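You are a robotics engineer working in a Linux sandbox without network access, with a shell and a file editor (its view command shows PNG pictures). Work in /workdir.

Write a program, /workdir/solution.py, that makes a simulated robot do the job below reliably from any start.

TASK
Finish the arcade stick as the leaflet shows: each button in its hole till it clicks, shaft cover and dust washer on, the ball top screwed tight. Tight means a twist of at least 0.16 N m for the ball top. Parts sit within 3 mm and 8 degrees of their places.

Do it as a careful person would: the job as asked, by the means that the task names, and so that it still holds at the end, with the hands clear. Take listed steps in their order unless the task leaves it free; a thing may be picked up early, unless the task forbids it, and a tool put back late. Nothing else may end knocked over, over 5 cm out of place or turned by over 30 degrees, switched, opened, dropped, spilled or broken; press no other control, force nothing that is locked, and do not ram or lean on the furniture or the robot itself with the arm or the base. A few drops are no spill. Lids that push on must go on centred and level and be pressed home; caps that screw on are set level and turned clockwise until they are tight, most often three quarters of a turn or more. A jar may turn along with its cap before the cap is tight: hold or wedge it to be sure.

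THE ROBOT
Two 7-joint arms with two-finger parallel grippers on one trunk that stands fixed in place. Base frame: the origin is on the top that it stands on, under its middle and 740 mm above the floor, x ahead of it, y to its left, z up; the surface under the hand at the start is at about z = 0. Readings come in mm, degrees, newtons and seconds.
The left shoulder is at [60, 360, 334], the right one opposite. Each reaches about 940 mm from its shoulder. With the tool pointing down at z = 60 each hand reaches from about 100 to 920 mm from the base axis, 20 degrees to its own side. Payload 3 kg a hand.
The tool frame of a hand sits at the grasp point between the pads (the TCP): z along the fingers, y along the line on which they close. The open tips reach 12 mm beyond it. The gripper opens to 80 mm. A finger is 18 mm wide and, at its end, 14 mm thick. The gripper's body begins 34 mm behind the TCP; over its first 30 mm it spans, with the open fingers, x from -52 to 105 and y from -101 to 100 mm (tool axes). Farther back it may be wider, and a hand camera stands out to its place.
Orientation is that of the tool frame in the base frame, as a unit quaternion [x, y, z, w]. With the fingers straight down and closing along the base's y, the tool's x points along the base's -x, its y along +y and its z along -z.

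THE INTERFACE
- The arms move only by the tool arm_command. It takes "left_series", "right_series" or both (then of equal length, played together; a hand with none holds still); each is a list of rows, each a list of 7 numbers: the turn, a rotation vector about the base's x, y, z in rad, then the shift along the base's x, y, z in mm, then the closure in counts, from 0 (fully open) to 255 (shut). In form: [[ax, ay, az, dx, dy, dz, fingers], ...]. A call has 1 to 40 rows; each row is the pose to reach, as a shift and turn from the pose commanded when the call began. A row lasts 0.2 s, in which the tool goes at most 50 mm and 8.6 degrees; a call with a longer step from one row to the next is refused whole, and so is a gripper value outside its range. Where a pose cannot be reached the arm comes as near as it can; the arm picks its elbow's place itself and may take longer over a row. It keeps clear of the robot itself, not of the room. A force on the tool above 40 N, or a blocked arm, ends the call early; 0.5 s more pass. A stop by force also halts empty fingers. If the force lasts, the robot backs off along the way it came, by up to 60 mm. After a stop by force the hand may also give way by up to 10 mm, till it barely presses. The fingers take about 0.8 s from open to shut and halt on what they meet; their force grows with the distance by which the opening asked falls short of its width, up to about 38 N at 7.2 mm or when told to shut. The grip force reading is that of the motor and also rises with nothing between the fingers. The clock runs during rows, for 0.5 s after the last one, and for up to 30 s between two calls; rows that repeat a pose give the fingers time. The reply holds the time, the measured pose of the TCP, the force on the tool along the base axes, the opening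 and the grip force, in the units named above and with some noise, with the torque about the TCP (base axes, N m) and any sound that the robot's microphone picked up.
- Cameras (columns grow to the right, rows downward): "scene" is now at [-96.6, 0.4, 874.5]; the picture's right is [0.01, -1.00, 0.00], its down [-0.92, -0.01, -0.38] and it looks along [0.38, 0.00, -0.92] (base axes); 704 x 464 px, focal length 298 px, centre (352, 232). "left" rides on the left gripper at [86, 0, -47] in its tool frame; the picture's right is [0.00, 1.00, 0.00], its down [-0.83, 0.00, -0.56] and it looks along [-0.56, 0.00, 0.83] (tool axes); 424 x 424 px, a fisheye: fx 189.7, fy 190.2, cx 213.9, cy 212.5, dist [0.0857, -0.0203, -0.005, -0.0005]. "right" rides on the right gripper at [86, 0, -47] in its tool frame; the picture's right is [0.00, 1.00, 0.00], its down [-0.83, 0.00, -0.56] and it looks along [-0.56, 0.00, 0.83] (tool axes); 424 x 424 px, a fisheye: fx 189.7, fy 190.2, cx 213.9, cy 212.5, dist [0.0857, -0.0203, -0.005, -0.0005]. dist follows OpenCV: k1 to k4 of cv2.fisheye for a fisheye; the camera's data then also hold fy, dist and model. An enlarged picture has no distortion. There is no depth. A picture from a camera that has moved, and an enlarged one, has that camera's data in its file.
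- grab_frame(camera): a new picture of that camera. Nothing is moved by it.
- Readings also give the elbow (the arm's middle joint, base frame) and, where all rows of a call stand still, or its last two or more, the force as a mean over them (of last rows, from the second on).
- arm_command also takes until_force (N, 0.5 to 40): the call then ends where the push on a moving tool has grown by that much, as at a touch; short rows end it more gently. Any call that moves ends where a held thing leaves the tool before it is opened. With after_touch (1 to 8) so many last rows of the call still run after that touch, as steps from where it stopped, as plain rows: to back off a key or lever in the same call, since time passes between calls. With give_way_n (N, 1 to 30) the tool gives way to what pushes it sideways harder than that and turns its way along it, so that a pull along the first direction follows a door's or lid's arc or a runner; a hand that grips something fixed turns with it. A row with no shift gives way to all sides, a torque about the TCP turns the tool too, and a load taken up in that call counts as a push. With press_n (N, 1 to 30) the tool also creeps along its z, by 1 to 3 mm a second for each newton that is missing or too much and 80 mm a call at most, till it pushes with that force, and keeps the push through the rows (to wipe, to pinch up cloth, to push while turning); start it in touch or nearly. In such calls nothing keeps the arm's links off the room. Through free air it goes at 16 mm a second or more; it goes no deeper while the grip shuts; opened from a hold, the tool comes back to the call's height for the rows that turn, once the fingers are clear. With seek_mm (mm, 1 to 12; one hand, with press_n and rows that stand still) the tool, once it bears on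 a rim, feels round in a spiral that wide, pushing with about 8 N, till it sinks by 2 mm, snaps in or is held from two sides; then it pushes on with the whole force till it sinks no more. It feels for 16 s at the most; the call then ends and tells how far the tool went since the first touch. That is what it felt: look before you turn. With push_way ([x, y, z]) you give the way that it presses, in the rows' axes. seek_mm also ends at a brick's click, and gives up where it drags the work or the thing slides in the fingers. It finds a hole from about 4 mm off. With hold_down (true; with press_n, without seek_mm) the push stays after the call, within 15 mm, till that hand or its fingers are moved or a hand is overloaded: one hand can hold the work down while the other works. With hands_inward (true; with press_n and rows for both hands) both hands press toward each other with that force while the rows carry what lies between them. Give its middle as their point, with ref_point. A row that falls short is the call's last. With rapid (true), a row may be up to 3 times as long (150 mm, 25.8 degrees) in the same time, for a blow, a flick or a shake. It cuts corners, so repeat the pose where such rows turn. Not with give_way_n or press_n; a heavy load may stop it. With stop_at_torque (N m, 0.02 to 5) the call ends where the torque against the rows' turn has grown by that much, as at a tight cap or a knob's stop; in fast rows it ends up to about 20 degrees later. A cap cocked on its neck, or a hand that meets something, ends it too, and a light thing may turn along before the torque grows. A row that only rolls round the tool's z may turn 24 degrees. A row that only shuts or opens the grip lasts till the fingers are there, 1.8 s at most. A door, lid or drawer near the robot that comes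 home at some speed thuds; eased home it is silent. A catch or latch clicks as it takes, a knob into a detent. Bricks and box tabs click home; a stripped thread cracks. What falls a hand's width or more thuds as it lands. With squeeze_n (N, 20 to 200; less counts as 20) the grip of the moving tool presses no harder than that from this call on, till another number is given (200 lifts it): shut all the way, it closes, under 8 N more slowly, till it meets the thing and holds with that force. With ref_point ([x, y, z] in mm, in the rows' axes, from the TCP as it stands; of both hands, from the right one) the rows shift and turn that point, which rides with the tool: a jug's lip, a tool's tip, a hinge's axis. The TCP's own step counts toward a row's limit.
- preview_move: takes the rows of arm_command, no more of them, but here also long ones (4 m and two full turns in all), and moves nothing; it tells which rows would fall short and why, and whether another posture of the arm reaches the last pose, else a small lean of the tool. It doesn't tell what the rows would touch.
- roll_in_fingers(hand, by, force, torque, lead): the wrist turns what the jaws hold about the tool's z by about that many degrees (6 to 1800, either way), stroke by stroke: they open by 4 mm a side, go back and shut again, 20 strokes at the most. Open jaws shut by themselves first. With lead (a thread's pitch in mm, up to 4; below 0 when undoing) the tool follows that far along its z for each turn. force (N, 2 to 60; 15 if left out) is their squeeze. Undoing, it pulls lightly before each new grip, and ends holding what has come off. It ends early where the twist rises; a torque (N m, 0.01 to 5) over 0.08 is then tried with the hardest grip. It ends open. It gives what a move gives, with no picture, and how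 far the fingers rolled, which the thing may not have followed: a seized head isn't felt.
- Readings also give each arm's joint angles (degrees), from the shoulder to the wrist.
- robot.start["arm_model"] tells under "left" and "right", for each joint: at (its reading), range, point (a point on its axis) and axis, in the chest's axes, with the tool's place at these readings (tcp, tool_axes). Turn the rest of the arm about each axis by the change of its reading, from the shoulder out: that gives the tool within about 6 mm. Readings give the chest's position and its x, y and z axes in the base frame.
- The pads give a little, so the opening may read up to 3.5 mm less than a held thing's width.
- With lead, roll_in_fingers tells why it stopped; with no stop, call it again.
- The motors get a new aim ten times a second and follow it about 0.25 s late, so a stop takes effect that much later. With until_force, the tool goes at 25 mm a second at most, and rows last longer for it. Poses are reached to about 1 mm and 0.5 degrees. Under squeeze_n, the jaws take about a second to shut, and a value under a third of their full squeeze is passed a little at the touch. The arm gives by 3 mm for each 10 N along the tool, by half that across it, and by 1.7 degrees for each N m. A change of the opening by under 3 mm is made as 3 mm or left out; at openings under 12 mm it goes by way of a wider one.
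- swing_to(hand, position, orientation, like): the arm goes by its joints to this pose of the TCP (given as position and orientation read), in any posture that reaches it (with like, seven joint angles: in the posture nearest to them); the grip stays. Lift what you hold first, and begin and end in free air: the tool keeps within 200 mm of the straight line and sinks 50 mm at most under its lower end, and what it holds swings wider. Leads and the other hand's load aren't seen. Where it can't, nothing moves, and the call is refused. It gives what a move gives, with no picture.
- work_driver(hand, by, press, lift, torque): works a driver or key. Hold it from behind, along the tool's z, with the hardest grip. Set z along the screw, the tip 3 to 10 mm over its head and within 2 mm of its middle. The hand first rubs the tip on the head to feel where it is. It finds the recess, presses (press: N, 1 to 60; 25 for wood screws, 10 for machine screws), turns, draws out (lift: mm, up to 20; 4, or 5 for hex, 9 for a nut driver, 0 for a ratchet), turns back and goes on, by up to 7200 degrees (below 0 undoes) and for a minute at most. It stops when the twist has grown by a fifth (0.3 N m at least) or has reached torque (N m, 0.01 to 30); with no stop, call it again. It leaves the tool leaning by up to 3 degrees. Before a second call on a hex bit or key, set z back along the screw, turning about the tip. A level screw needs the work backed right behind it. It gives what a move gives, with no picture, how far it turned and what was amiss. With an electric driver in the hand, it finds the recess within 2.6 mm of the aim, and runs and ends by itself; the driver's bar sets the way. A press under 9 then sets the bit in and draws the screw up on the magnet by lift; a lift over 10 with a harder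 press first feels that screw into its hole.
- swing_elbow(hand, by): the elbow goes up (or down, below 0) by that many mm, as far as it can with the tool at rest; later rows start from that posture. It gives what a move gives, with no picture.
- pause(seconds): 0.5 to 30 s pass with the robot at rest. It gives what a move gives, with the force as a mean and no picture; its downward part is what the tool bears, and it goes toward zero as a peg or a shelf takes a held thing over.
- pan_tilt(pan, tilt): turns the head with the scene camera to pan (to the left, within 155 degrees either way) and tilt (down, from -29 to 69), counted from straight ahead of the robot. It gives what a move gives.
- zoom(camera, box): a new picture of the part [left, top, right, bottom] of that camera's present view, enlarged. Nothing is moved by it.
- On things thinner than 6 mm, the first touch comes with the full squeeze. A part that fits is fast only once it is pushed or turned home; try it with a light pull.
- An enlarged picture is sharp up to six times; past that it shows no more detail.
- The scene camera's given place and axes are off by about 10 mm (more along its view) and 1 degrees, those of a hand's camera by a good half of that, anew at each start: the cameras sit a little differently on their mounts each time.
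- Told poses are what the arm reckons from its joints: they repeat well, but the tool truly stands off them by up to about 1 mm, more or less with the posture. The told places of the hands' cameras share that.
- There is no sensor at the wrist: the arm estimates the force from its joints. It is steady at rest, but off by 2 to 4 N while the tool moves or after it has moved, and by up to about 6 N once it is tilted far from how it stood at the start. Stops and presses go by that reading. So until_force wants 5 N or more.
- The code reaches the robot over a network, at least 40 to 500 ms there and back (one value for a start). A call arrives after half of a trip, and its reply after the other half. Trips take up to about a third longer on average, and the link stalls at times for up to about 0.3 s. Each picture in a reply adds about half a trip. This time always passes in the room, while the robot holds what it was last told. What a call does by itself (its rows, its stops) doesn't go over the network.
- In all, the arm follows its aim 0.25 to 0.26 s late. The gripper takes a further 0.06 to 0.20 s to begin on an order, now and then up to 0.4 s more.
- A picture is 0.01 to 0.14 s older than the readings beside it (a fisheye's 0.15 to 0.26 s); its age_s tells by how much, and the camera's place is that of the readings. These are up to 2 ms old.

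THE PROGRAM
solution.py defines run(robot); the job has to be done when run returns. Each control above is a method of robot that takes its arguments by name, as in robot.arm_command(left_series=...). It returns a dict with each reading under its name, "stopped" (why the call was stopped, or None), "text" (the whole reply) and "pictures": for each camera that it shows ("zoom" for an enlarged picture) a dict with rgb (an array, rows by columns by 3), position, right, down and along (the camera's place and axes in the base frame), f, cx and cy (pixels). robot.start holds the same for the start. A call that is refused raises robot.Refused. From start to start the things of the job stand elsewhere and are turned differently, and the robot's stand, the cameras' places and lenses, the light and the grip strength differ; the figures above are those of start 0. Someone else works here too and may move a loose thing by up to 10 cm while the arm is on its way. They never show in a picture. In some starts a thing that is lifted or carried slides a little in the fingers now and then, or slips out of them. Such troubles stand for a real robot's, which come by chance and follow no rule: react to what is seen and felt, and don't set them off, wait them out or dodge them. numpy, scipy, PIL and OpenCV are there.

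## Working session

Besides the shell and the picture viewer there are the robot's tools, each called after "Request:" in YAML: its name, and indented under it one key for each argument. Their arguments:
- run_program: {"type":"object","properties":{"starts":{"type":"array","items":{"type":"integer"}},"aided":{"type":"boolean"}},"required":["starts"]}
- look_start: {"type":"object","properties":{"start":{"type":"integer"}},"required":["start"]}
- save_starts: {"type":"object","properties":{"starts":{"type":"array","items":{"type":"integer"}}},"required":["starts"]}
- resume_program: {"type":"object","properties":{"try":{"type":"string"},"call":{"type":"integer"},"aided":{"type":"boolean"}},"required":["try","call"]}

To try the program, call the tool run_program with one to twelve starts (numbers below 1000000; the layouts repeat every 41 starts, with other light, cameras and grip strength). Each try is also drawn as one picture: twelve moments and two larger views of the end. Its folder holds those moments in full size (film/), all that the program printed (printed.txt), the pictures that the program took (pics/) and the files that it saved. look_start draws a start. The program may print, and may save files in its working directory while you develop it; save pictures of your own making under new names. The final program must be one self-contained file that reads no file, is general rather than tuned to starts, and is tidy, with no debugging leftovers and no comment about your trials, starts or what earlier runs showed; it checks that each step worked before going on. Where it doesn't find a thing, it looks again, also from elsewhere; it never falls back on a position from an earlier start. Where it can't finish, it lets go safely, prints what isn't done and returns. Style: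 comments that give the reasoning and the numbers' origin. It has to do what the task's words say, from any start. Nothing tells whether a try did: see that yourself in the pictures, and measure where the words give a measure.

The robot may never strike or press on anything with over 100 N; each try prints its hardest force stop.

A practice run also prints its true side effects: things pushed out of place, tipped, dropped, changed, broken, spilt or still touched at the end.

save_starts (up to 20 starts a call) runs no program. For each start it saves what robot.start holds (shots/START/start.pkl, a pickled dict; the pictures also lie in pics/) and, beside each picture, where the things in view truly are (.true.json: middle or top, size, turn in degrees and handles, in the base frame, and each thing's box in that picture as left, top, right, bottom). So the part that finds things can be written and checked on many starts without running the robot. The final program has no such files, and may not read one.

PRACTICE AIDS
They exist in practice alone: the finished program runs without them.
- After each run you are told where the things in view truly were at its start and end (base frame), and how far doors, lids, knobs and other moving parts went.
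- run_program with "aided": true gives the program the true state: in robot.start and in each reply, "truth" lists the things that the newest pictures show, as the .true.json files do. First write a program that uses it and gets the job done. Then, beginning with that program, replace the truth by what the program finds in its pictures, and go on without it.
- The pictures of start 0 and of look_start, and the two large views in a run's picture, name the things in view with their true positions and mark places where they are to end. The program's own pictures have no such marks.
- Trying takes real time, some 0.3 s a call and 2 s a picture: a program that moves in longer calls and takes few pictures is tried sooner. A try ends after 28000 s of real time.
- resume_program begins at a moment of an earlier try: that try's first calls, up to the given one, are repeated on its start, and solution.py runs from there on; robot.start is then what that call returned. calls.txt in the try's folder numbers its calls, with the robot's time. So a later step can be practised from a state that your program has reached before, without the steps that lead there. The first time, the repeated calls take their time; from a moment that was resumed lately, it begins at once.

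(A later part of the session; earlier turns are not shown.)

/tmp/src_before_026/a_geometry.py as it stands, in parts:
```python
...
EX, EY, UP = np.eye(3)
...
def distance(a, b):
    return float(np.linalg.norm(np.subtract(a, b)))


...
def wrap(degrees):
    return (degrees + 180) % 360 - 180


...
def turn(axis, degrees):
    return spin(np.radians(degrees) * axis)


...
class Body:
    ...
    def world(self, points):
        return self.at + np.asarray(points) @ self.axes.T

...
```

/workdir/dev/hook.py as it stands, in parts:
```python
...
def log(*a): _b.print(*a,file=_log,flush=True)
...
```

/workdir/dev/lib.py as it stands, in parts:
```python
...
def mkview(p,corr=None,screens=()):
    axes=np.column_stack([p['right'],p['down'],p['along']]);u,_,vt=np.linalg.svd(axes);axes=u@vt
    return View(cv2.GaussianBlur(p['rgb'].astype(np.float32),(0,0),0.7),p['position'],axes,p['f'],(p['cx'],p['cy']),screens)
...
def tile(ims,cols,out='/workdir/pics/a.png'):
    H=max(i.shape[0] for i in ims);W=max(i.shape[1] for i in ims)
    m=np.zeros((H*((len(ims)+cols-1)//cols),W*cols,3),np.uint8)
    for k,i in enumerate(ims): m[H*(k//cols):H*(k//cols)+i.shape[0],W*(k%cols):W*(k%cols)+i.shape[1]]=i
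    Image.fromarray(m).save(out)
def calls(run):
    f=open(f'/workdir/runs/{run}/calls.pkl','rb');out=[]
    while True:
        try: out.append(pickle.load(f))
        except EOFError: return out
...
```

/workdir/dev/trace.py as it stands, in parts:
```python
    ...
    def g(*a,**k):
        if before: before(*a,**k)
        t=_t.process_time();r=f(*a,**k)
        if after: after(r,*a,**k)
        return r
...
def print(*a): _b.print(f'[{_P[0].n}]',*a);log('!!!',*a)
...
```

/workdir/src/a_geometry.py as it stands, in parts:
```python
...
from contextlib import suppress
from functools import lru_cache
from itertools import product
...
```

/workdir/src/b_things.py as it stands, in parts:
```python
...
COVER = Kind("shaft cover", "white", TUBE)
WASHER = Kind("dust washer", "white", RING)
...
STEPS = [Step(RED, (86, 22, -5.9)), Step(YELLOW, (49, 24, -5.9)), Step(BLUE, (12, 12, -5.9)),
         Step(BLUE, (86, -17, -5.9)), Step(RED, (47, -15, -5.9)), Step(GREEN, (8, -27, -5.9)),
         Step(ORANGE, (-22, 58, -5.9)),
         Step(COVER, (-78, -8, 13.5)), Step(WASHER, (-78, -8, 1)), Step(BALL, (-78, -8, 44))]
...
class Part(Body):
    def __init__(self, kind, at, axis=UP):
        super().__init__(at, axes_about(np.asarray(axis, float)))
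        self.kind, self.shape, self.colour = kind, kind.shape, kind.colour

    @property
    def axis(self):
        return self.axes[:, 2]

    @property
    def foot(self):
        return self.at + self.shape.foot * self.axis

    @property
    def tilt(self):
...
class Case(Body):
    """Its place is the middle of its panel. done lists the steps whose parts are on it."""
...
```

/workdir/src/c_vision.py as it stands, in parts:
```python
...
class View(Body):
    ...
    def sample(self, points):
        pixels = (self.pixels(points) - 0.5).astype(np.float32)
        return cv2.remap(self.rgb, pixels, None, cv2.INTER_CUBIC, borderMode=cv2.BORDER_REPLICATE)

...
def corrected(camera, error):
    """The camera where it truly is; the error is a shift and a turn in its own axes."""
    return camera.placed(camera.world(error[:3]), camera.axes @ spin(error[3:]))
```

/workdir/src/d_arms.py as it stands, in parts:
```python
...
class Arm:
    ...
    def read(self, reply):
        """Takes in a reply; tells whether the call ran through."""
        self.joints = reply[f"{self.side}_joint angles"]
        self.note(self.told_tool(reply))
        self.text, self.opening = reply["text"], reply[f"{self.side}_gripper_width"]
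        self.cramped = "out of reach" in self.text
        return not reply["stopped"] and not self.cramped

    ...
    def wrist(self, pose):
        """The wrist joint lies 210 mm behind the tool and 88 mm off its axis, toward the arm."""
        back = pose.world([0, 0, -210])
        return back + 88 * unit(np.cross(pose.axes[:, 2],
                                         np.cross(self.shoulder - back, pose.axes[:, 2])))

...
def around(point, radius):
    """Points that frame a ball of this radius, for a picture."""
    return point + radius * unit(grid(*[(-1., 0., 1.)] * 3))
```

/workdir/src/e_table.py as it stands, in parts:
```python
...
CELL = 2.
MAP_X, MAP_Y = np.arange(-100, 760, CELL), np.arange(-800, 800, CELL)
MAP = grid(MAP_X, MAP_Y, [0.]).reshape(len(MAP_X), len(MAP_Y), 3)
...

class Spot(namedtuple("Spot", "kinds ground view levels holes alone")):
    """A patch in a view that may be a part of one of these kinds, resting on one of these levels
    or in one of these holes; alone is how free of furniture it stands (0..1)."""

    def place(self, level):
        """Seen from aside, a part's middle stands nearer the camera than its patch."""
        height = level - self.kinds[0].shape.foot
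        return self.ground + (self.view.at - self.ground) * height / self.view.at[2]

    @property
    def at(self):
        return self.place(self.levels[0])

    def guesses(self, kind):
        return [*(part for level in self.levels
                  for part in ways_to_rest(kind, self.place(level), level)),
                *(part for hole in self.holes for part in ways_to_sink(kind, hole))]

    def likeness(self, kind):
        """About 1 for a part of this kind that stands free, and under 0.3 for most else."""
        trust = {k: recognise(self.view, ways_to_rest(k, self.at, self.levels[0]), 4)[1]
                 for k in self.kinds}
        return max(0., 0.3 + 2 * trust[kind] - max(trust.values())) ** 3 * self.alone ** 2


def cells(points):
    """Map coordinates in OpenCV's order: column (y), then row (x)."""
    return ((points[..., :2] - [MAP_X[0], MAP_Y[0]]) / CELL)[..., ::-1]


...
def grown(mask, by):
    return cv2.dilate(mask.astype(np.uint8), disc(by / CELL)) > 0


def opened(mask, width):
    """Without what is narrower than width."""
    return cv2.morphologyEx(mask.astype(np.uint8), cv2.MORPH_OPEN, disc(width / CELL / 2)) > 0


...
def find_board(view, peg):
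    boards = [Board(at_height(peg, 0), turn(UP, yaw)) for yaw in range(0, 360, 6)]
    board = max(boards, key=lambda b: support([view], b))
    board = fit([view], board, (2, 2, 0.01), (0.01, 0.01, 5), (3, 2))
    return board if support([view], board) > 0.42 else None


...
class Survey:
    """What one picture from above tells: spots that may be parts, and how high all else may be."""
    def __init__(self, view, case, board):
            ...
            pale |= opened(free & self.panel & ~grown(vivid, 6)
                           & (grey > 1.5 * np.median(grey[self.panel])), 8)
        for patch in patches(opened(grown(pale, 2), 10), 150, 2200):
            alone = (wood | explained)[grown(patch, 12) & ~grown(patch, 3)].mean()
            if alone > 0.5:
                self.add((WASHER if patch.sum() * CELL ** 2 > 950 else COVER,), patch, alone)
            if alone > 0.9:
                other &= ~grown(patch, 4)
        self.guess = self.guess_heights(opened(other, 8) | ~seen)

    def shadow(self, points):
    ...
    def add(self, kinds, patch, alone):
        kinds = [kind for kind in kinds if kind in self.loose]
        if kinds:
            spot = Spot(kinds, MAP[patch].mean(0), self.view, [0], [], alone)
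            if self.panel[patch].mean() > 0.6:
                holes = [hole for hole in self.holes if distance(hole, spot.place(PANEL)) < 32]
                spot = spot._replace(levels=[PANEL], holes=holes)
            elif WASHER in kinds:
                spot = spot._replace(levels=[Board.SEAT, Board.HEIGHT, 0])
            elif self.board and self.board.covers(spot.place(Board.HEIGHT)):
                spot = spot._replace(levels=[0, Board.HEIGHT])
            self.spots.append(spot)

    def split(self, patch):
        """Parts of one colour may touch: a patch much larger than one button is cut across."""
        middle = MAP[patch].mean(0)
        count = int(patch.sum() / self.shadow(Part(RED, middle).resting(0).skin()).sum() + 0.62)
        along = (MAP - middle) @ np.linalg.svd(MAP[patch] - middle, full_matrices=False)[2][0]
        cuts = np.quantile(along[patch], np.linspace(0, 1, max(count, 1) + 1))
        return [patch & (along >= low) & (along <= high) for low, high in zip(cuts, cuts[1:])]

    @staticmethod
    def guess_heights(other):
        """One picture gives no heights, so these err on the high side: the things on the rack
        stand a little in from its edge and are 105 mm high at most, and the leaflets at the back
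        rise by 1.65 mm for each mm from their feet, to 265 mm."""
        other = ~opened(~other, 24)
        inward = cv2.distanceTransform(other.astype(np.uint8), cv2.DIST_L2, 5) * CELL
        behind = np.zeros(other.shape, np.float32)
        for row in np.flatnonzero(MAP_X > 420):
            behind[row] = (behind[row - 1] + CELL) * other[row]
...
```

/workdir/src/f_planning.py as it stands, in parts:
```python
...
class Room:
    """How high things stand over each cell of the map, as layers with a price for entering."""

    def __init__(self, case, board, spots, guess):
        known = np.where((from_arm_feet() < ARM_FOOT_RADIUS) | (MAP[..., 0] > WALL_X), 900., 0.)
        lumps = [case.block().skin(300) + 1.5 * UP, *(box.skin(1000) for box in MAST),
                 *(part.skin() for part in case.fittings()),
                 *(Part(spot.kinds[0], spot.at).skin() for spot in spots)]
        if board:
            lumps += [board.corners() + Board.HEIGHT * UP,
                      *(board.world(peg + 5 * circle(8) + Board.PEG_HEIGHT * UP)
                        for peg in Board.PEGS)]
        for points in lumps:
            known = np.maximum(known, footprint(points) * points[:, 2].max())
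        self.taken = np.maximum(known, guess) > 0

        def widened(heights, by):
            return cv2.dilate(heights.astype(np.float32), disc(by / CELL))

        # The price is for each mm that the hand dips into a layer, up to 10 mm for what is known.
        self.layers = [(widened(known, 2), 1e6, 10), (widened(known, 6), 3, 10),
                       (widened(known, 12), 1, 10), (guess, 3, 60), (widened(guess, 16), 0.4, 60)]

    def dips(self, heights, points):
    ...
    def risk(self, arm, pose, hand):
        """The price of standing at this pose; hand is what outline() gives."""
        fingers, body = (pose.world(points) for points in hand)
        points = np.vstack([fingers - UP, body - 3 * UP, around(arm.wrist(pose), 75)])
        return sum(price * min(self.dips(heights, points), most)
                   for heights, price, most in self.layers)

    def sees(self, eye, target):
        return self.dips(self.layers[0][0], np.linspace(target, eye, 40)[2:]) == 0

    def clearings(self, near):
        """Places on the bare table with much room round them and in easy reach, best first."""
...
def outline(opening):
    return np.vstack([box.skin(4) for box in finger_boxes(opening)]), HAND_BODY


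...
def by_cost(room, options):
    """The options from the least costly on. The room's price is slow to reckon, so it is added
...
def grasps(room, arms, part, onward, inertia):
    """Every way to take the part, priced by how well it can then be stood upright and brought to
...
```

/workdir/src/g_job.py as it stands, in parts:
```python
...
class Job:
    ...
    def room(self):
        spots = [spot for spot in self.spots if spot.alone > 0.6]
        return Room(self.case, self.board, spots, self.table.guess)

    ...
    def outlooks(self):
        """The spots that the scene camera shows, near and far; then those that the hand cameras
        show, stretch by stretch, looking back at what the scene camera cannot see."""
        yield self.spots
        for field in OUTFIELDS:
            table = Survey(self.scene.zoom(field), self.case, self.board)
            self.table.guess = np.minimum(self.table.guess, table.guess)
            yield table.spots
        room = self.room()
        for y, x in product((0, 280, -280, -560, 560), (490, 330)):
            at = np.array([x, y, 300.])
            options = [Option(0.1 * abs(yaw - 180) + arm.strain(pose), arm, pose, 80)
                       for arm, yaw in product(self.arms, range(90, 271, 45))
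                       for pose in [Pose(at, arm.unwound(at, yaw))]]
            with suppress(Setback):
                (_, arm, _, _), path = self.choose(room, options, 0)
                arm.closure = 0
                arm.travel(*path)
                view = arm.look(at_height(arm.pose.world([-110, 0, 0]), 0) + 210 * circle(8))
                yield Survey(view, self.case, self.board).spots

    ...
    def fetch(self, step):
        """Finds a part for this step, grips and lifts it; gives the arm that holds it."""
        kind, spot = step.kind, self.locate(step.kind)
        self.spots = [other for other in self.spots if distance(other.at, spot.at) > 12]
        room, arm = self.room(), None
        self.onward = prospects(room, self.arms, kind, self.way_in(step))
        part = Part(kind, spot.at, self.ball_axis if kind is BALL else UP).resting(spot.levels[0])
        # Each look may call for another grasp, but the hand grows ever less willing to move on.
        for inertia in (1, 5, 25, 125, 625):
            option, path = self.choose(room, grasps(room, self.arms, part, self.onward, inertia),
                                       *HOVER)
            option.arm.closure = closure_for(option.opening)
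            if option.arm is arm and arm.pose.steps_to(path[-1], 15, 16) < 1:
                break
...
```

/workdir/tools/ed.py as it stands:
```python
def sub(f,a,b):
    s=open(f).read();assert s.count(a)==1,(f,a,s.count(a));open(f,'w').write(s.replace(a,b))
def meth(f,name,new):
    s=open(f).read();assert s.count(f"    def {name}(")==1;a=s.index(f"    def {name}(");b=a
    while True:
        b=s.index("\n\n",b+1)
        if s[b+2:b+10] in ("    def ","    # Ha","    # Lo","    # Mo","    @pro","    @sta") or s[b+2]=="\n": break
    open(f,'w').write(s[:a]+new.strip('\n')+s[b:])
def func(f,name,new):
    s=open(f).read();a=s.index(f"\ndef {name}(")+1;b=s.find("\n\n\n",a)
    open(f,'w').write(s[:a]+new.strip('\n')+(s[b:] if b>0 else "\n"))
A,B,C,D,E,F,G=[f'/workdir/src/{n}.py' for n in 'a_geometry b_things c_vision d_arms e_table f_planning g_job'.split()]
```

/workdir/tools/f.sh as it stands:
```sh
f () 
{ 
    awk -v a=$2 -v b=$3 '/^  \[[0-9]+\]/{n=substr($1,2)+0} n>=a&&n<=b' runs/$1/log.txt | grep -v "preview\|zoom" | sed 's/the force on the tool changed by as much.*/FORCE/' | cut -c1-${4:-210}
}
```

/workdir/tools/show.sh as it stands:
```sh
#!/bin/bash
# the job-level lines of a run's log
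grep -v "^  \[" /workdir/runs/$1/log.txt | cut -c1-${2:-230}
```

Request:
run_program:
  starts: [17,4,19]
  aided: true

```text
start 17: the program ran to its end; ended at 1535 s after 942 calls; force stops 0; side effects: none; picture: runs/027_start17/film.png
truly, at the start (base frame, mm): arcade stick case middle [270.0, -15.0, 45.0], turned -90.0 degrees; shaft cover middle [361.0, 271.0, 6.0], turned 19.0 degrees; dust washer middle [335.0, 224.0, 23.0], turned -77.0 degrees; large blue button middle [83.0, -165.0, 14.0], turned -116.0 degrees; large yellow button middle [242.0, 215.0, 14.0], turned -164.0 degrees; large red button middle [304.0, -315.0, 14.0], turned -24.0 degrees; large green button middle [414.0, -153.0, 14.0], turned 92.0 degrees; large red button middle [391.0, -213.0, 14.0], turned -100.0 degrees; large blue button middle [376.0, -358.0, 14.0], turned 57.0 degrees; small orange button middle [150.0, -209.0, 14.0], turned 161.0 degrees; ball top middle [414.0, 26.0, 16.0], turned -50.0 degrees; arcade stick leaflet middle [562.0, -10.0, 133.0], turned -90.0 degrees; hard drive middle [358.0, 317.0, 54.0], turned -90.0 degrees; hard drive middle [358.0, 355.0, 54.0], turned -90.0 degrees; hard drive middle [358.0, 393.0, 54.0], turned -90.0 degrees; peg board middle [361.0, 208.0, 13.0], turned -77.0 degrees
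truly, at the end (base frame, mm): arcade stick case middle [270.0, -15.0, 45.0], turned -90.0 degrees; shaft cover middle [361.0, 271.0, 6.0], turned 19.0 degrees; dust washer middle [335.0, 224.0, 23.0], turned -77.0 degrees; large blue button middle [83.0, -165.0, 14.0], turned -116.0 degrees; large yellow button middle [242.0, 215.0, 14.0], turned -164.0 degrees; large red button middle [304.0, -315.0, 14.0], turned -24.0 degrees; large green button middle [414.0, -153.0, 14.0], turned 92.0 degrees; large red button middle [391.0, -213.0, 14.0], turned -100.0 degrees; large blue button middle [376.0, -358.0, 14.0], turned 57.0 degrees; small orange button middle [150.0, -209.0, 14.0], turned 161.0 degrees; ball top middle [414.0, 26.0, 16.0], turned -50.0 degrees; server frame middle [270.0, 635.0, 25.0], turned -90.0 degrees; game server leaflet middle [569.0, 635.0, 133.0], turned -90.0 degrees; drive spacer middle [415.0, 635.0, 10.0], turned -90.0 degrees; hard drive middle [358.0, 431.0, 54.0], turned -90.0 degrees; thumb nut middle [284.0, 431.0, 26.0], turned -90.0 degrees
[68] Setback: no shaft cover is at [355. 270.]
[115] Setback: a move was stopped
[139] Setback: no shaft cover is at [207. -89.]
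[153] Setback: no shaft cover is at [278. 774.]
[200] Setback: a move was stopped
[245] Setback: no shaft cover is at [361. 272.]
[318] Setback: no shaft cover is at [426. 477.]
[393] Setback: no shaft cover is at [431. 436.]
[467] Setback: a move was stopped
[535] Setback: no shaft cover is at [188. 446.]
[603] Setback: no shaft cover is at [430. 394.]
[669] Setback: no shaft cover is at [428. 351.]
[735] Setback: no shaft cover is at [359. 658.]
[793] Setback: no shaft cover is at [315. 778.]
[866] Setback: the fingers met something
[936] Setback: no shaft cover is at [ -5. 456.]
[942] done 0

start 4: the program ran to its end; ended at 569 s after 213 calls; force stops 0; side effects: none; picture: runs/027_start4/film.png
truly, at the start (base frame, mm): arcade stick case middle [171.0, -14.0, 45.0], turned 79.0 degrees; dust washer middle [345.0, 297.0, 23.0], turned -88.0 degrees; large blue button middle [324.0, 131.0, 14.0], turned 76.0 degrees; large yellow button middle [325.0, 50.0, 14.0], turned 10.0 degrees; large red button middle [322.0, -109.0, 14.0], turned 110.0 degrees; large green button middle [135.0, -224.0, 14.0], turned 160.0 degrees; large red button middle [464.0, -148.0, 14.0], turned -22.0 degrees; large blue button middle [318.0, -185.0, 14.0], turned -20.0 degrees; small orange button middle [433.0, 193.0, 14.0], turned 9.0 degrees; ball top middle [426.0, 65.0, 16.0], turned 87.0 degrees; arcade stick leaflet middle [583.0, 116.0, 133.0], turned -91.0 degrees; hard drive middle [408.0, 367.0, 54.0], turned -90.0 degrees; hard drive middle [408.0, 405.0, 54.0], turned -90.0 degrees; hard drive middle [408.0, 443.0, 54.0], turned -90.0 degrees; peg board middle [368.0, 276.0, 13.0], turned -88.0 degrees; hard drive middle [408.0, 481.0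, 54.0], turned -90.0 degrees
truly, at the end (base frame, mm): arcade stick case middle [170.0, -14.0, 45.0], turned 79.0 degrees; shaft cover middle [163.0, -92.0, 66.0], turned 52.0 degrees; dust washer middle [163.0, -92.0, 53.0], turned -88.0 degrees; large blue button middle [324.0, 131.0, 14.0], turned 76.0 degrees; large yellow button middle [325.0, 50.0, 14.0], turned 10.0 degrees; large red button middle [322.0, -109.0, 14.0], turned 110.0 degrees; large green button middle [135.0, -224.0, 14.0], turned 160.0 degrees; large red button middle [464.0, -148.0, 14.0], turned -22.0 degrees; large blue button middle [318.0, -185.0, 14.0], turned -20.0 degrees; small orange button middle [433.0, 193.0, 14.0], turned 9.0 degrees; ball top middle [163.0, -92.0, 97.0], turned 5.0 degrees; server frame middle [320.0, 685.0, 25.0], turned -90.0 degrees; hard drive middle [408.0, 481.0, 54.0], turned -90.0 degrees; thumb nut middle [334.0, 481.0, 26.0], turned -90.0 degrees; drive spacer middle [465.0, 685.0, 10.0], turned -90.0 degrees; hard drive middle [408.0, 443.0, 54.0], turned -90.0 degrees
[213] done 3 The arcade stick is finished.

start 19: the program ran to its end; ended at 536 s after 208 calls; force stops 0; side effects: none; picture: runs/027_start19/film.png
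truly, at the start (base frame, mm): arcade stick case middle [220.0, -13.0, 45.0], turned -102.0 degrees; shaft cover middle [387.0, -143.0, 14.0], turned 104.0 degrees; dust washer middle [265.0, 236.0, 23.0], turned -85.0 degrees; large blue button middle [371.0, -202.0, 14.0], turned 105.0 degrees; large yellow button middle [426.0, 252.0, 14.0], turned -78.0 degrees; large red button middle [204.0, -201.0, 14.0], turned -92.0 degrees; large green button middle [374.0, -282.0, 14.0], turned -176.0 degrees; large red button middle [298.0, -212.0, 14.0], turned -76.0 degrees; large blue button middle [253.0, -321.0, 14.0], turned -124.0 degrees; small orange button middle [389.0, -28.0, 14.0], turned -106.0 degrees; ball top middle [111.0, 240.0, 16.0], turned 132.0 degrees; arcade stick leaflet middle [566.0, -116.0, 133.0], turned -89.0 degrees; hard drive middle [358.0, 317.0, 54.0], turned -90.0 degrees; hard drive middle [358.0, 355.0, 54.0], turned -90.0 degrees; hard drive middle [358.0, 393.0, 54.0], turned -90.0 degrees; hard drive middle [358.0, 431.0, 54.0], turned -90.0 degrees
truly, at the end (base frame, mm): arcade stick case middle [220.0, -14.0, 45.0], turned -102.0 degrees; shaft cover middle [230.0, 64.0, 66.0], turned 178.0 degrees; dust washer middle [230.0, 64.0, 53.0], turned -85.0 degrees; large blue button middle [371.0, -202.0, 14.0], turned 105.0 degrees; large yellow button middle [426.0, 252.0, 14.0], turned -78.0 degrees; large red button middle [204.0, -201.0, 14.0], turned -92.0 degrees; large green button middle [374.0, -282.0, 14.0], turned -176.0 degrees; large red button middle [298.0, -212.0, 14.0], turned -76.0 degrees; large blue button middle [253.0, -321.0, 14.0], turned -124.0 degrees; small orange button middle [389.0, -28.0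, 14.0], turned -106.0 degrees; ball top middle [230.0, 64.0, 97.0], turned -160.0 degrees; server frame middle [270.0, 635.0, 25.0], turned -90.0 degrees; game server leaflet middle [569.0, 635.0, 133.0], turned -90.0 degrees; drive spacer middle [415.0, 635.0, 10.0], turned -90.0 degrees; hard drive middle [358.0, 431.0, 54.0], turned -90.0 degrees; thumb nut middle [284.0, 431.0, 26.0], turned -90.0 degrees
[208] done 3 The arcade stick is finished.
```

```bash
cd /workdir; tools/show.sh 027_start17 | awk '/STEP 7/{p=1} p' | cut -c1-220 | head -24; . tools/f.sh; f 027_start17 55 116 170 | grep "^  \[" | tail -12; tools/show.sh 027_start4 | awk '/STEP 8/{p=1} p' | cut -c1-180 | head -14; python3 - <<'EOF'
exec(open('dev/lib.py').read())
fs=sorted(glob.glob('runs/027_start17/v0[5-9]*.jpg'))+sorted(glob.glob('runs/027_start17/v2[34]*.jpg'))
print(fs)
tile([cv2.resize(np.array(Image.open(f)),(420,420)) for f in fs[:4]],4)
EOF
```

```text
=== STEP 7 shaft cover
SURVEY red(151,-211) red(305,-315) red(391,-213) red(414,26) yel(239,213) gre(416,-154) blu(85,-167) blu(379,-359) dus(333,224) sha(355,270) dus(419,471) sha(428,351) board [333.   224.09  -0.  ]
LOCATE [355.24 269.59  13.5 ] 0.6 alone 0.78 [0]
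PROSPECTS [261.2   62.81] [23. 26.  8. 22. 20.] [20. 20.  1. 20. 20.]
CHOOSE left [355.66 268.03  27.99] yaw -75 pitch 33.0 cost 124.4 best 9.0 crowd 0.0 way [399, 135, 82]
EXAMINE shaft cover spot off [-5.76 -1.41  7.5 ] true tilt 90 | found shaft cover [361.45 270.54   6.47] tilt 90.0 off [ 0.45 -0.46  0.47] true tilt 90 [('sha', 7, 0.69), ('sha', 16, 0.69)]
CHOOSE left [359.72 275.69  15.38] yaw -71 pitch 15.0 cost 393.0 best 47.9 crowd 0.0 way [135, 135, 74]
EXAMINE shaft cover spot off [-5.76 -1.41  7.5 ] true tilt 90 | found shaft cover [359.15 267.9    6.5 ] tilt 89.5 off [-1.85 -3.1   0.5 ] true tilt 90 [('sha', 7, 0.28), ('sha', 16, 0.25)]
!!! Setback: no shaft cover is at [355. 270.]
=== STEP 7 shaft cover
SURVEY red(152,-211) red(305,-316) red(391,-213) red(414,26) yel(239,213) gre(416,-154) blu(85,-167) blu(378,-359) dus(333,224) sha(355,269) sha(426,477) sha(428,351) sha(430,436) board [332.94 224.11  -0.  ]
CHOOSE right [490.   0. 300.] yaw 180 pitch 0.0 cost 0.0 best 0.0 crowd 0.0 way [399, 300, 300]
CHOOSE right [330.   0. 300.] yaw 180 pitch 0.0 cost 0.0 best 0.0 crowd 0.0 way [299, 300, 300]
CHOOSE left [490. 280. 300.] yaw -135 pitch 0.0 cost 9.5 best 4.5 crowd 0.0 way [400, 300, 300]
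CHOOSE right [330. 280. 300.] yaw 180 pitch 0.0 cost 3.5 best 3.5 crowd 0.0 way [400, 300, 300]
LOCATE [361.43 272.24  13.5 ] 1.33 alone 0.83 [0]
PROSPECTS [261.2   62.81] [27. 30. 12. 26. 23.] [20. 20.  0. 20. 20.]
CHOOSE right [361.43 271.21  27.8 ] yaw 90 pitch -24.0 cost 67.0 best 2.2 crowd 0.0 way [301, 135, 84]
EXAMINE shaft cover spot off [0.43 1.24 7.5 ] true tilt 90 | found shaft cover [361.94 270.43   6.44] tilt 88.8 off [ 0.94 -0.57  0.44] true tilt 90 [('sha', 7, 0.91), ('sha', 16, 0.91)]
CHOOSE right [360.27 275.44  15.35] yaw 288 pitch 18.0 cost 436.7 best 66.2 crowd 0.0 way [135, 135, 73]
EXAMINE shaft cover spot off [0.43 1.24 7.5 ] true tilt 90 | found shaft cover [361.4  271.13   6.42] tilt 89.7 off [0.4  0.13 0.42] true tilt 90 [('sha', 7, 0.75), ('sha', 16, 0.75)]
CHOOSE right [359.04 277.94  16.12] yaw 289 pitch -27.0 cost 366.7 best 145.9 crowd 0.0 way [135, 135, 72]
!!! Setback: a move was stopped
=== STEP 7 shaft cover
  [98] 163.3s swi r 0 {'hand': 'right', 'position': [273.55746348598154, -18.23661724896033, 400.0], 'like': [58.00000000000001, -28, 0, 136, 0, 72, -122.0], 'orientation
  [100] 166.3s arm r 11  at [329.9, 280.3, 299.4] f [0.5, -1.6, -0.9] tz 0.1 w 80.1 
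  [101] 167.6s arm r 3  at [330.1, 279.5, 301.1] f [0.7, -1.9, -2.1] tz 0.05 w 80.1 
  [104] 174.5s arm r 16  at [361.3, 235.1, 134.4] f [1.2, -0.5, 1.2] tz 0.13 w 23.1 
  [105] 177.5s arm r 6 {'until_force': 12} at [361.3, 256.8, 84.8] f [0.2, -0.4, 0.6] tz 0.11 w 23.1 
  [108] 180.8s arm r 4  at [361.2, 234.3, 134.9] f [0.2, 1.3, 0.1] tz 0.02 w 23.1 
  [109] 187.4s arm r 30  at [364.0, 265.3, 135.1] f [0.4, -1.4, 0.3] tz 0.09 w 23.1 
  [110] 190.8s arm r 6 {'until_force': 12} at [363.3, 265.2, 73.0] f [0.4, -0.5, 2.2] tz -0.06 w 23.1 
  [113] 193.6s arm r 5  at [369.2, 245.8, 135.2] f [0.6, 0.7, -1.1] tz -0.04 w 23.1 
  [114] 196.1s arm r 9  at [354.4, 292.6, 135.6] f [0.8, -0.3, -1.7] tz 0.14 w 23.1 
  [115] 198.6s arm r 6 {'until_force': 12} at [354.9, 294.2, 102.6] f [-0.3, 0.0, 0.7] tz 0.03 w 23.1 stopped in row 4 (right hand): FORCE
  [116] 199.4s arm l 1  at [329.9, 659.5, 400.4] f [1.8, 1.6, -0.7] tz -0.07 w 80.1 
=== STEP 8 dust washer
SURVEY red(321,-109) red(426,65) red(433,192) red(463,-149) yel(326,50) gre(135,-225) blu(319,-185) blu(326,131) dus(345,296) board [344.81 295.73  -0.  ]
LOCATE [344.89 295.94  23.  ] 2.11 alone 1.0 [22.0, 10.0, 0]
PROSPECTS [163.04 -92.23] [2. 1. 1. 1. 1.] [ 62. 113. 143.  92.  44.]
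CHOOSE left [346.07 293.89  31.63] yaw -60 pitch 42.0 cost 23.8 best 16.3 crowd 0.0 way [399, 135, 82]
EXAMINE dust washer spot off [-0.11 -1.06 -0.  ] true tilt 0 | found dust washer [344.97 296.55  22.77] tilt 0.1 off [-0.03 -0.45 -0.23] true tilt 0 [('dus', 7, 0.98), ('dus', 16, 
CHOOSE left [346.15 294.5   31.4 ] yaw -60 pitch 42.0 cost 21.1 best 16.8 crowd 0.0 way [135, 135, 82]
CHOOSE left [163.88 -93.7   79.44] yaw -60 pitch 42.0 cost 3.8 best 3.8 crowd 0.0 way [100, 127, 127]
HELD [-4.53  0.01  7.26] axis [ 0.66 -0.   -0.75] support 0.82 off [ 0.37 -0.49 -0.23] true tilt 0
CASE [170.2  -14.71  52.5 ] 78.64 moved [-0.19 -0.55 -0.  ] support 0.82
CASE [170.38 -14.72  52.5 ] 78.56 moved [ 0.18 -0.   -0.  ] support 0.82
SEATED dust washer -0.95 off [-0.26 -0.76  0.5 ] true tilt 0
=== STEP 9 ball top
SURVEY red(321,-109) red(426,65) red(433,192) red(463,-149) yel(326,50) gre(135,-225) blu(319,-185) blu(326,131) board [344.81 295.73  -0.  ]
['runs/027_start17/v063.jpg', 'runs/027_start17/v068.jpg', 'runs/027_start17/v240.jpg', 'runs/027_start17/v245.jpg']
```

View /workdir/pics/a.png

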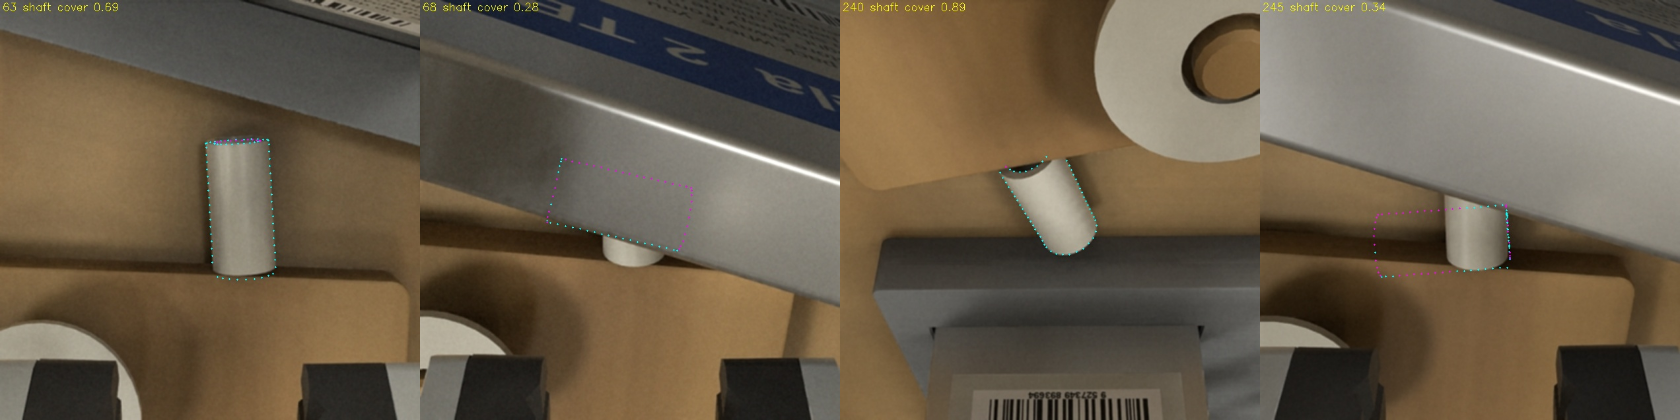

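```bash
cd /workdir && cat > /tmp/e6.py <<'EOF'
exec(open('/workdir/tools/ed.py').read())
sub(E,'''class Spot(namedtuple("Spot", "kinds ground view levels holes alone")):''','''class Spot(namedtuple("Spot", "kinds patch view levels holes alone")):''')
sub(E,'''        height = level - self.kinds[0].shape.foot
        return self.ground + (self.view.at - self.ground) * height / self.view.at[2]''','''        ground, height = MAP[self.patch].mean(0), level - self.kinds[0].shape.foot
        return ground + (self.view.at - ground) * height / self.view.at[2]''')
sub(E,'''    @property
    def at(self):''','''    @cached_property
    def at(self):''')
sub(A,'from functools import lru_cache','from functools import cached_property, lru_cache')
sub(E,'Spot(kinds, MAP[patch].mean(0), self.view','Spot(kinds, patch, self.view')
sub(E,'''        self.guess = self.guess_heights(opened(other, 8) | ~seen)
''','''        self.other, self.bare = opened(other, 8) | ~seen, ~grown(~opened(wood, 8), 4)
''')
s=open(E).read();a=s.index("    @staticmethod\n    def guess_heights")
open(E,'w').write(s[:a]+'''    def guess_heights(self):
        """One picture gives no heights, so these err on the high side: the things on the rack
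        stand a little in from its edge and are 105 mm high at most, and the leaflets at the back
        rise by 1.65 mm for each mm from their feet, to 265 mm."""
        other = ~opened(~self.other, 24)
        inward = cv2.distanceTransform(other.astype(np.uint8), cv2.DIST_L2, 5) * CELL
        behind = np.zeros(other.shape, np.float32)
        for row in np.flatnonzero(MAP_X > 420):
            behind[row] = (behind[row - 1] + CELL) * other[row]
        heights = np.maximum(np.minimum(5 * inward, 108), np.minimum(2 * behind, 270))
        # Nothing can reach up into a line of sight that ends on the bare table.
        eye = self.view.at
        for z in range(10, 270, 10):
            beyond = cells(eye + (MAP + z * UP - eye) * eye[2] / (eye[2] - z)).astype(np.float32)
            clear = cv2.remap(self.bare.astype(np.uint8), beyond, None, cv2.INTER_NEAREST) > 0
            heights[clear] = np.minimum(heights[clear], z)
        return heights
''')
sub(F,'''        points = np.vstack([fingers - UP, body - 3 * UP, around(arm.wrist(pose), 75)])
        return sum(price * min(self.dips(heights, points), most)
                   for heights, price, most in self.layers)
''','''        groups = [fingers - UP, np.vstack([body - 3 * UP, around(arm.wrist(pose), 75)])]
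        return sum(price * min(dip, most) for points in groups
                   for dip, (price, most) in zip(self.dips(points), self.PRICES))
''')
sub(F,'''        # The price is for each mm that the hand dips into a layer, up to 10 mm for what is known.
        self.layers = [(widened(known, 2), 1e6, 10), (widened(known, 6), 3, 10),
                       (widened(known, 12), 1, 10), (guess, 3, 60), (widened(guess, 16), 0.4, 60)]
''','''        self.layers = np.dstack([*(widened(known, by) for by in (2, 6, 12)),
                                 guess, widened(guess, 16)])
''')
sub(F,'''with a price for entering."""
''','''with a price for entering."""
    # The price of each mm that fingers or hand dip into a layer, and how many mm count: for what is
    # known, with three margins, and for what is guessed, without a margin and with one.
    PRICES = ((1e6, 10), (2, 10), (0.7, 10), (4, 60), (0.3, 60))
''')
meth(F,'dips','''
    def dips(self, points):
        column, row = np.clip(np.round(cells(points)).astype(int), 0,
                              np.array(MAP.shape[1::-1]) - 1).T
        return np.maximum(0., (self.layers[row, column] - points[:, 2:]).max(0))
''')
meth(F,'sees','''
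    def sees(self, eye, target):
        return self.dips(np.linspace(target, eye, 40)[2:])[[0, 3]].max() == 0
''')
sub(G,'''        return Room(self.case, self.board, spots, self.table.guess)''','''        return Room(self.case, self.board, spots, self.table.guess_heights())''')
sub(G,'''            self.table.guess = np.minimum(self.table.guess, table.guess)
''','''            self.table.other &= table.other
''')
sub(G,'''        room, arm = self.room(), None
''','''        self.table.other &= ~grown(spot.patch, 2)
        room, arm = self.room(), None
''')
EOF
python3 /tmp/e6.py; cat > dev/t26.py <<'EOF'
exec(open('/workdir/dev/lib.py').read())
import re,time
class FR:
    def __init__(s,st): s.start=st
def load(run,k,done):
    C=calls(run);L=open(f'/workdir/runs/{run}/log.txt').read()
    m=[l for l in L.split('\n') if l.startswith('CALIB')][-1];g=re.findall(r'\[([^\[\]]*)\] ?(-?[\d.]+)?',m)
    err=np.r_[np.array(g[0][0].split(),float),np.radians(np.array(g[1][0].split(),float))];case=Case(np.array(g[2][0].split(),float),float(g[2][1]),done)
    z=[c[2] for i,c in enumerate(C) if c[0]=='zoom' and c[1]['camera']=='scene' and i<=k][-1]
    v=corrected(mkview(z['pictures']['zoom']),err);s=Survey(v,case,None)
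    board=next((b for sp in s.spots if WASHER in sp.kinds and sp.alone>.8 for b in [find_board(v,sp.at)] if b),None)
    arms=[Arm(FR(C[0][2]),x) for x in('left','right')]
    for a in arms: a.pose=a.home
    return s,case,board,arms
if __name__=='__main__':
    s,case,board,arms=load('026_start17',325,STEPS[:7])
    sp=min(s.spots,key=lambda p:distance(p.at,[361,271,6]));s.other&=~grown(sp.patch,2)
    t=time.time();g=s.guess_heights();print(time.time()-t)
    room=Room(case,board,[p for p in s.spots if p.alone>.6 and p is not sp],g)
    part=Part(COVER,[361.3,270.8,6.5],turn(UP,109)[:,0])
    on=lambda a,p:0
    seen=[]
    for o in by_cost(room,grasps(room,arms,part,on,1)):
        k=(o.arm.side,round(wrap(o.pose.yaw)),o.pose.pitch)
        if k in seen: continue
        seen.append(k);f,b=(o.pose.world(p) for p in outline(round(o.opening)))
        print(k,o.pose.at,round(o.cost),room.dips(f-UP),room.dips(b-3*UP))
        if len(seen)>14: break
    im=cv2.applyColorMap(np.clip(np.maximum(g,room.layers[...,0])*2,0,255).astype(np.uint8),cv2.COLORMAP_TURBO)[...,::-1]
    rgb=np.clip(s.view.sample(MAP),0,255).astype(np.uint8)
    tile([cv2.resize(x[100:400,380:720][::-1,::-1],None,fx=2.5,fy=2.5,interpolation=0) for x in(im,rgb)],2)
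EOF
python3 dev/t26.py
```

```text
0.25700926780700684
('right', 109, -21.0) [361.15 271.25  15.93] 413 [ 0.    9.5  10.06  0.   73.05] [ 0.    0.    0.    0.   35.07]
('right', 109, -24.0) [359.68 275.5   16.12] 430 [ 0.    0.36  9.5  12.18 92.18] [ 0.    0.    0.    2.79 33.64]
('left', 109, -21.0) [361.15 271.25  15.93] 446 [ 0.    9.5  10.06  0.   73.05] [ 0.    0.    0.    0.   35.07]
('left', -71, 27.0) [359.74 275.33  16.28] 451 [ 0.    1.01  9.5  11.33 91.33] [ 0.    0.    0.   20.16 20.16]
('left', -71, 30.0) [359.8  275.15  16.39] 452 [ 0.   5.2  9.5 10.5 90.5] [ 0.   0.   0.  17.9 17.9]
('left', 109, -24.0) [359.68 275.5   16.12] 460 [ 0.    0.36  9.5  12.18 92.18] [ 0.    0.    0.    2.79 33.64]
('left', -71, 24.0) [359.68 275.5   16.12] 462 [ 0.    0.36  9.5  12.18 92.18] [ 0.    0.    0.   22.66 35.15]
('left', -71, 21.0) [361.15 271.25  15.93] 466 [ 0.    9.5  10.06  0.   73.05] [ 0.    0.    0.   25.39 25.39]
('right', 109, -18.0) [361.13 271.31  15.69] 469 [ 0.    9.5  13.23  0.   73.94] [ 0.    0.    0.   16.54 38.86]
('left', -71, 18.0) [361.13 271.31  15.69] 470 [ 0.    9.5  13.23  0.   73.94] [ 0.    0.    0.   28.36 28.36]
('right', -71, 27.0) [359.74 275.33  16.28] 491 [ 0.    1.01  9.5  11.33 91.33] [ 0.    0.    0.   20.16 20.16]
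('right', -71, 30.0) [359.8  275.15  16.39] 495 [ 0.   5.2  9.5 10.5 90.5] [ 0.   0.   0.  17.9 17.9]
('right', -71, 24.0) [359.68 275.5   16.12] 500 [ 0.    0.36  9.5  12.18 92.18] [ 0.    0.    0.   22.66 35.15]
('right', -71, 21.0) [361.15 271.25  15.93] 502 [ 0.    9.5  10.06  0.   73.05] [ 0.    0.    0.   25.39 25.39]
('right', -71, 18.0) [361.13 271.31  15.69] 504 [ 0.    9.5  13.23  0.   73.94] [ 0.    0.    0.   28.36 28.36]
```

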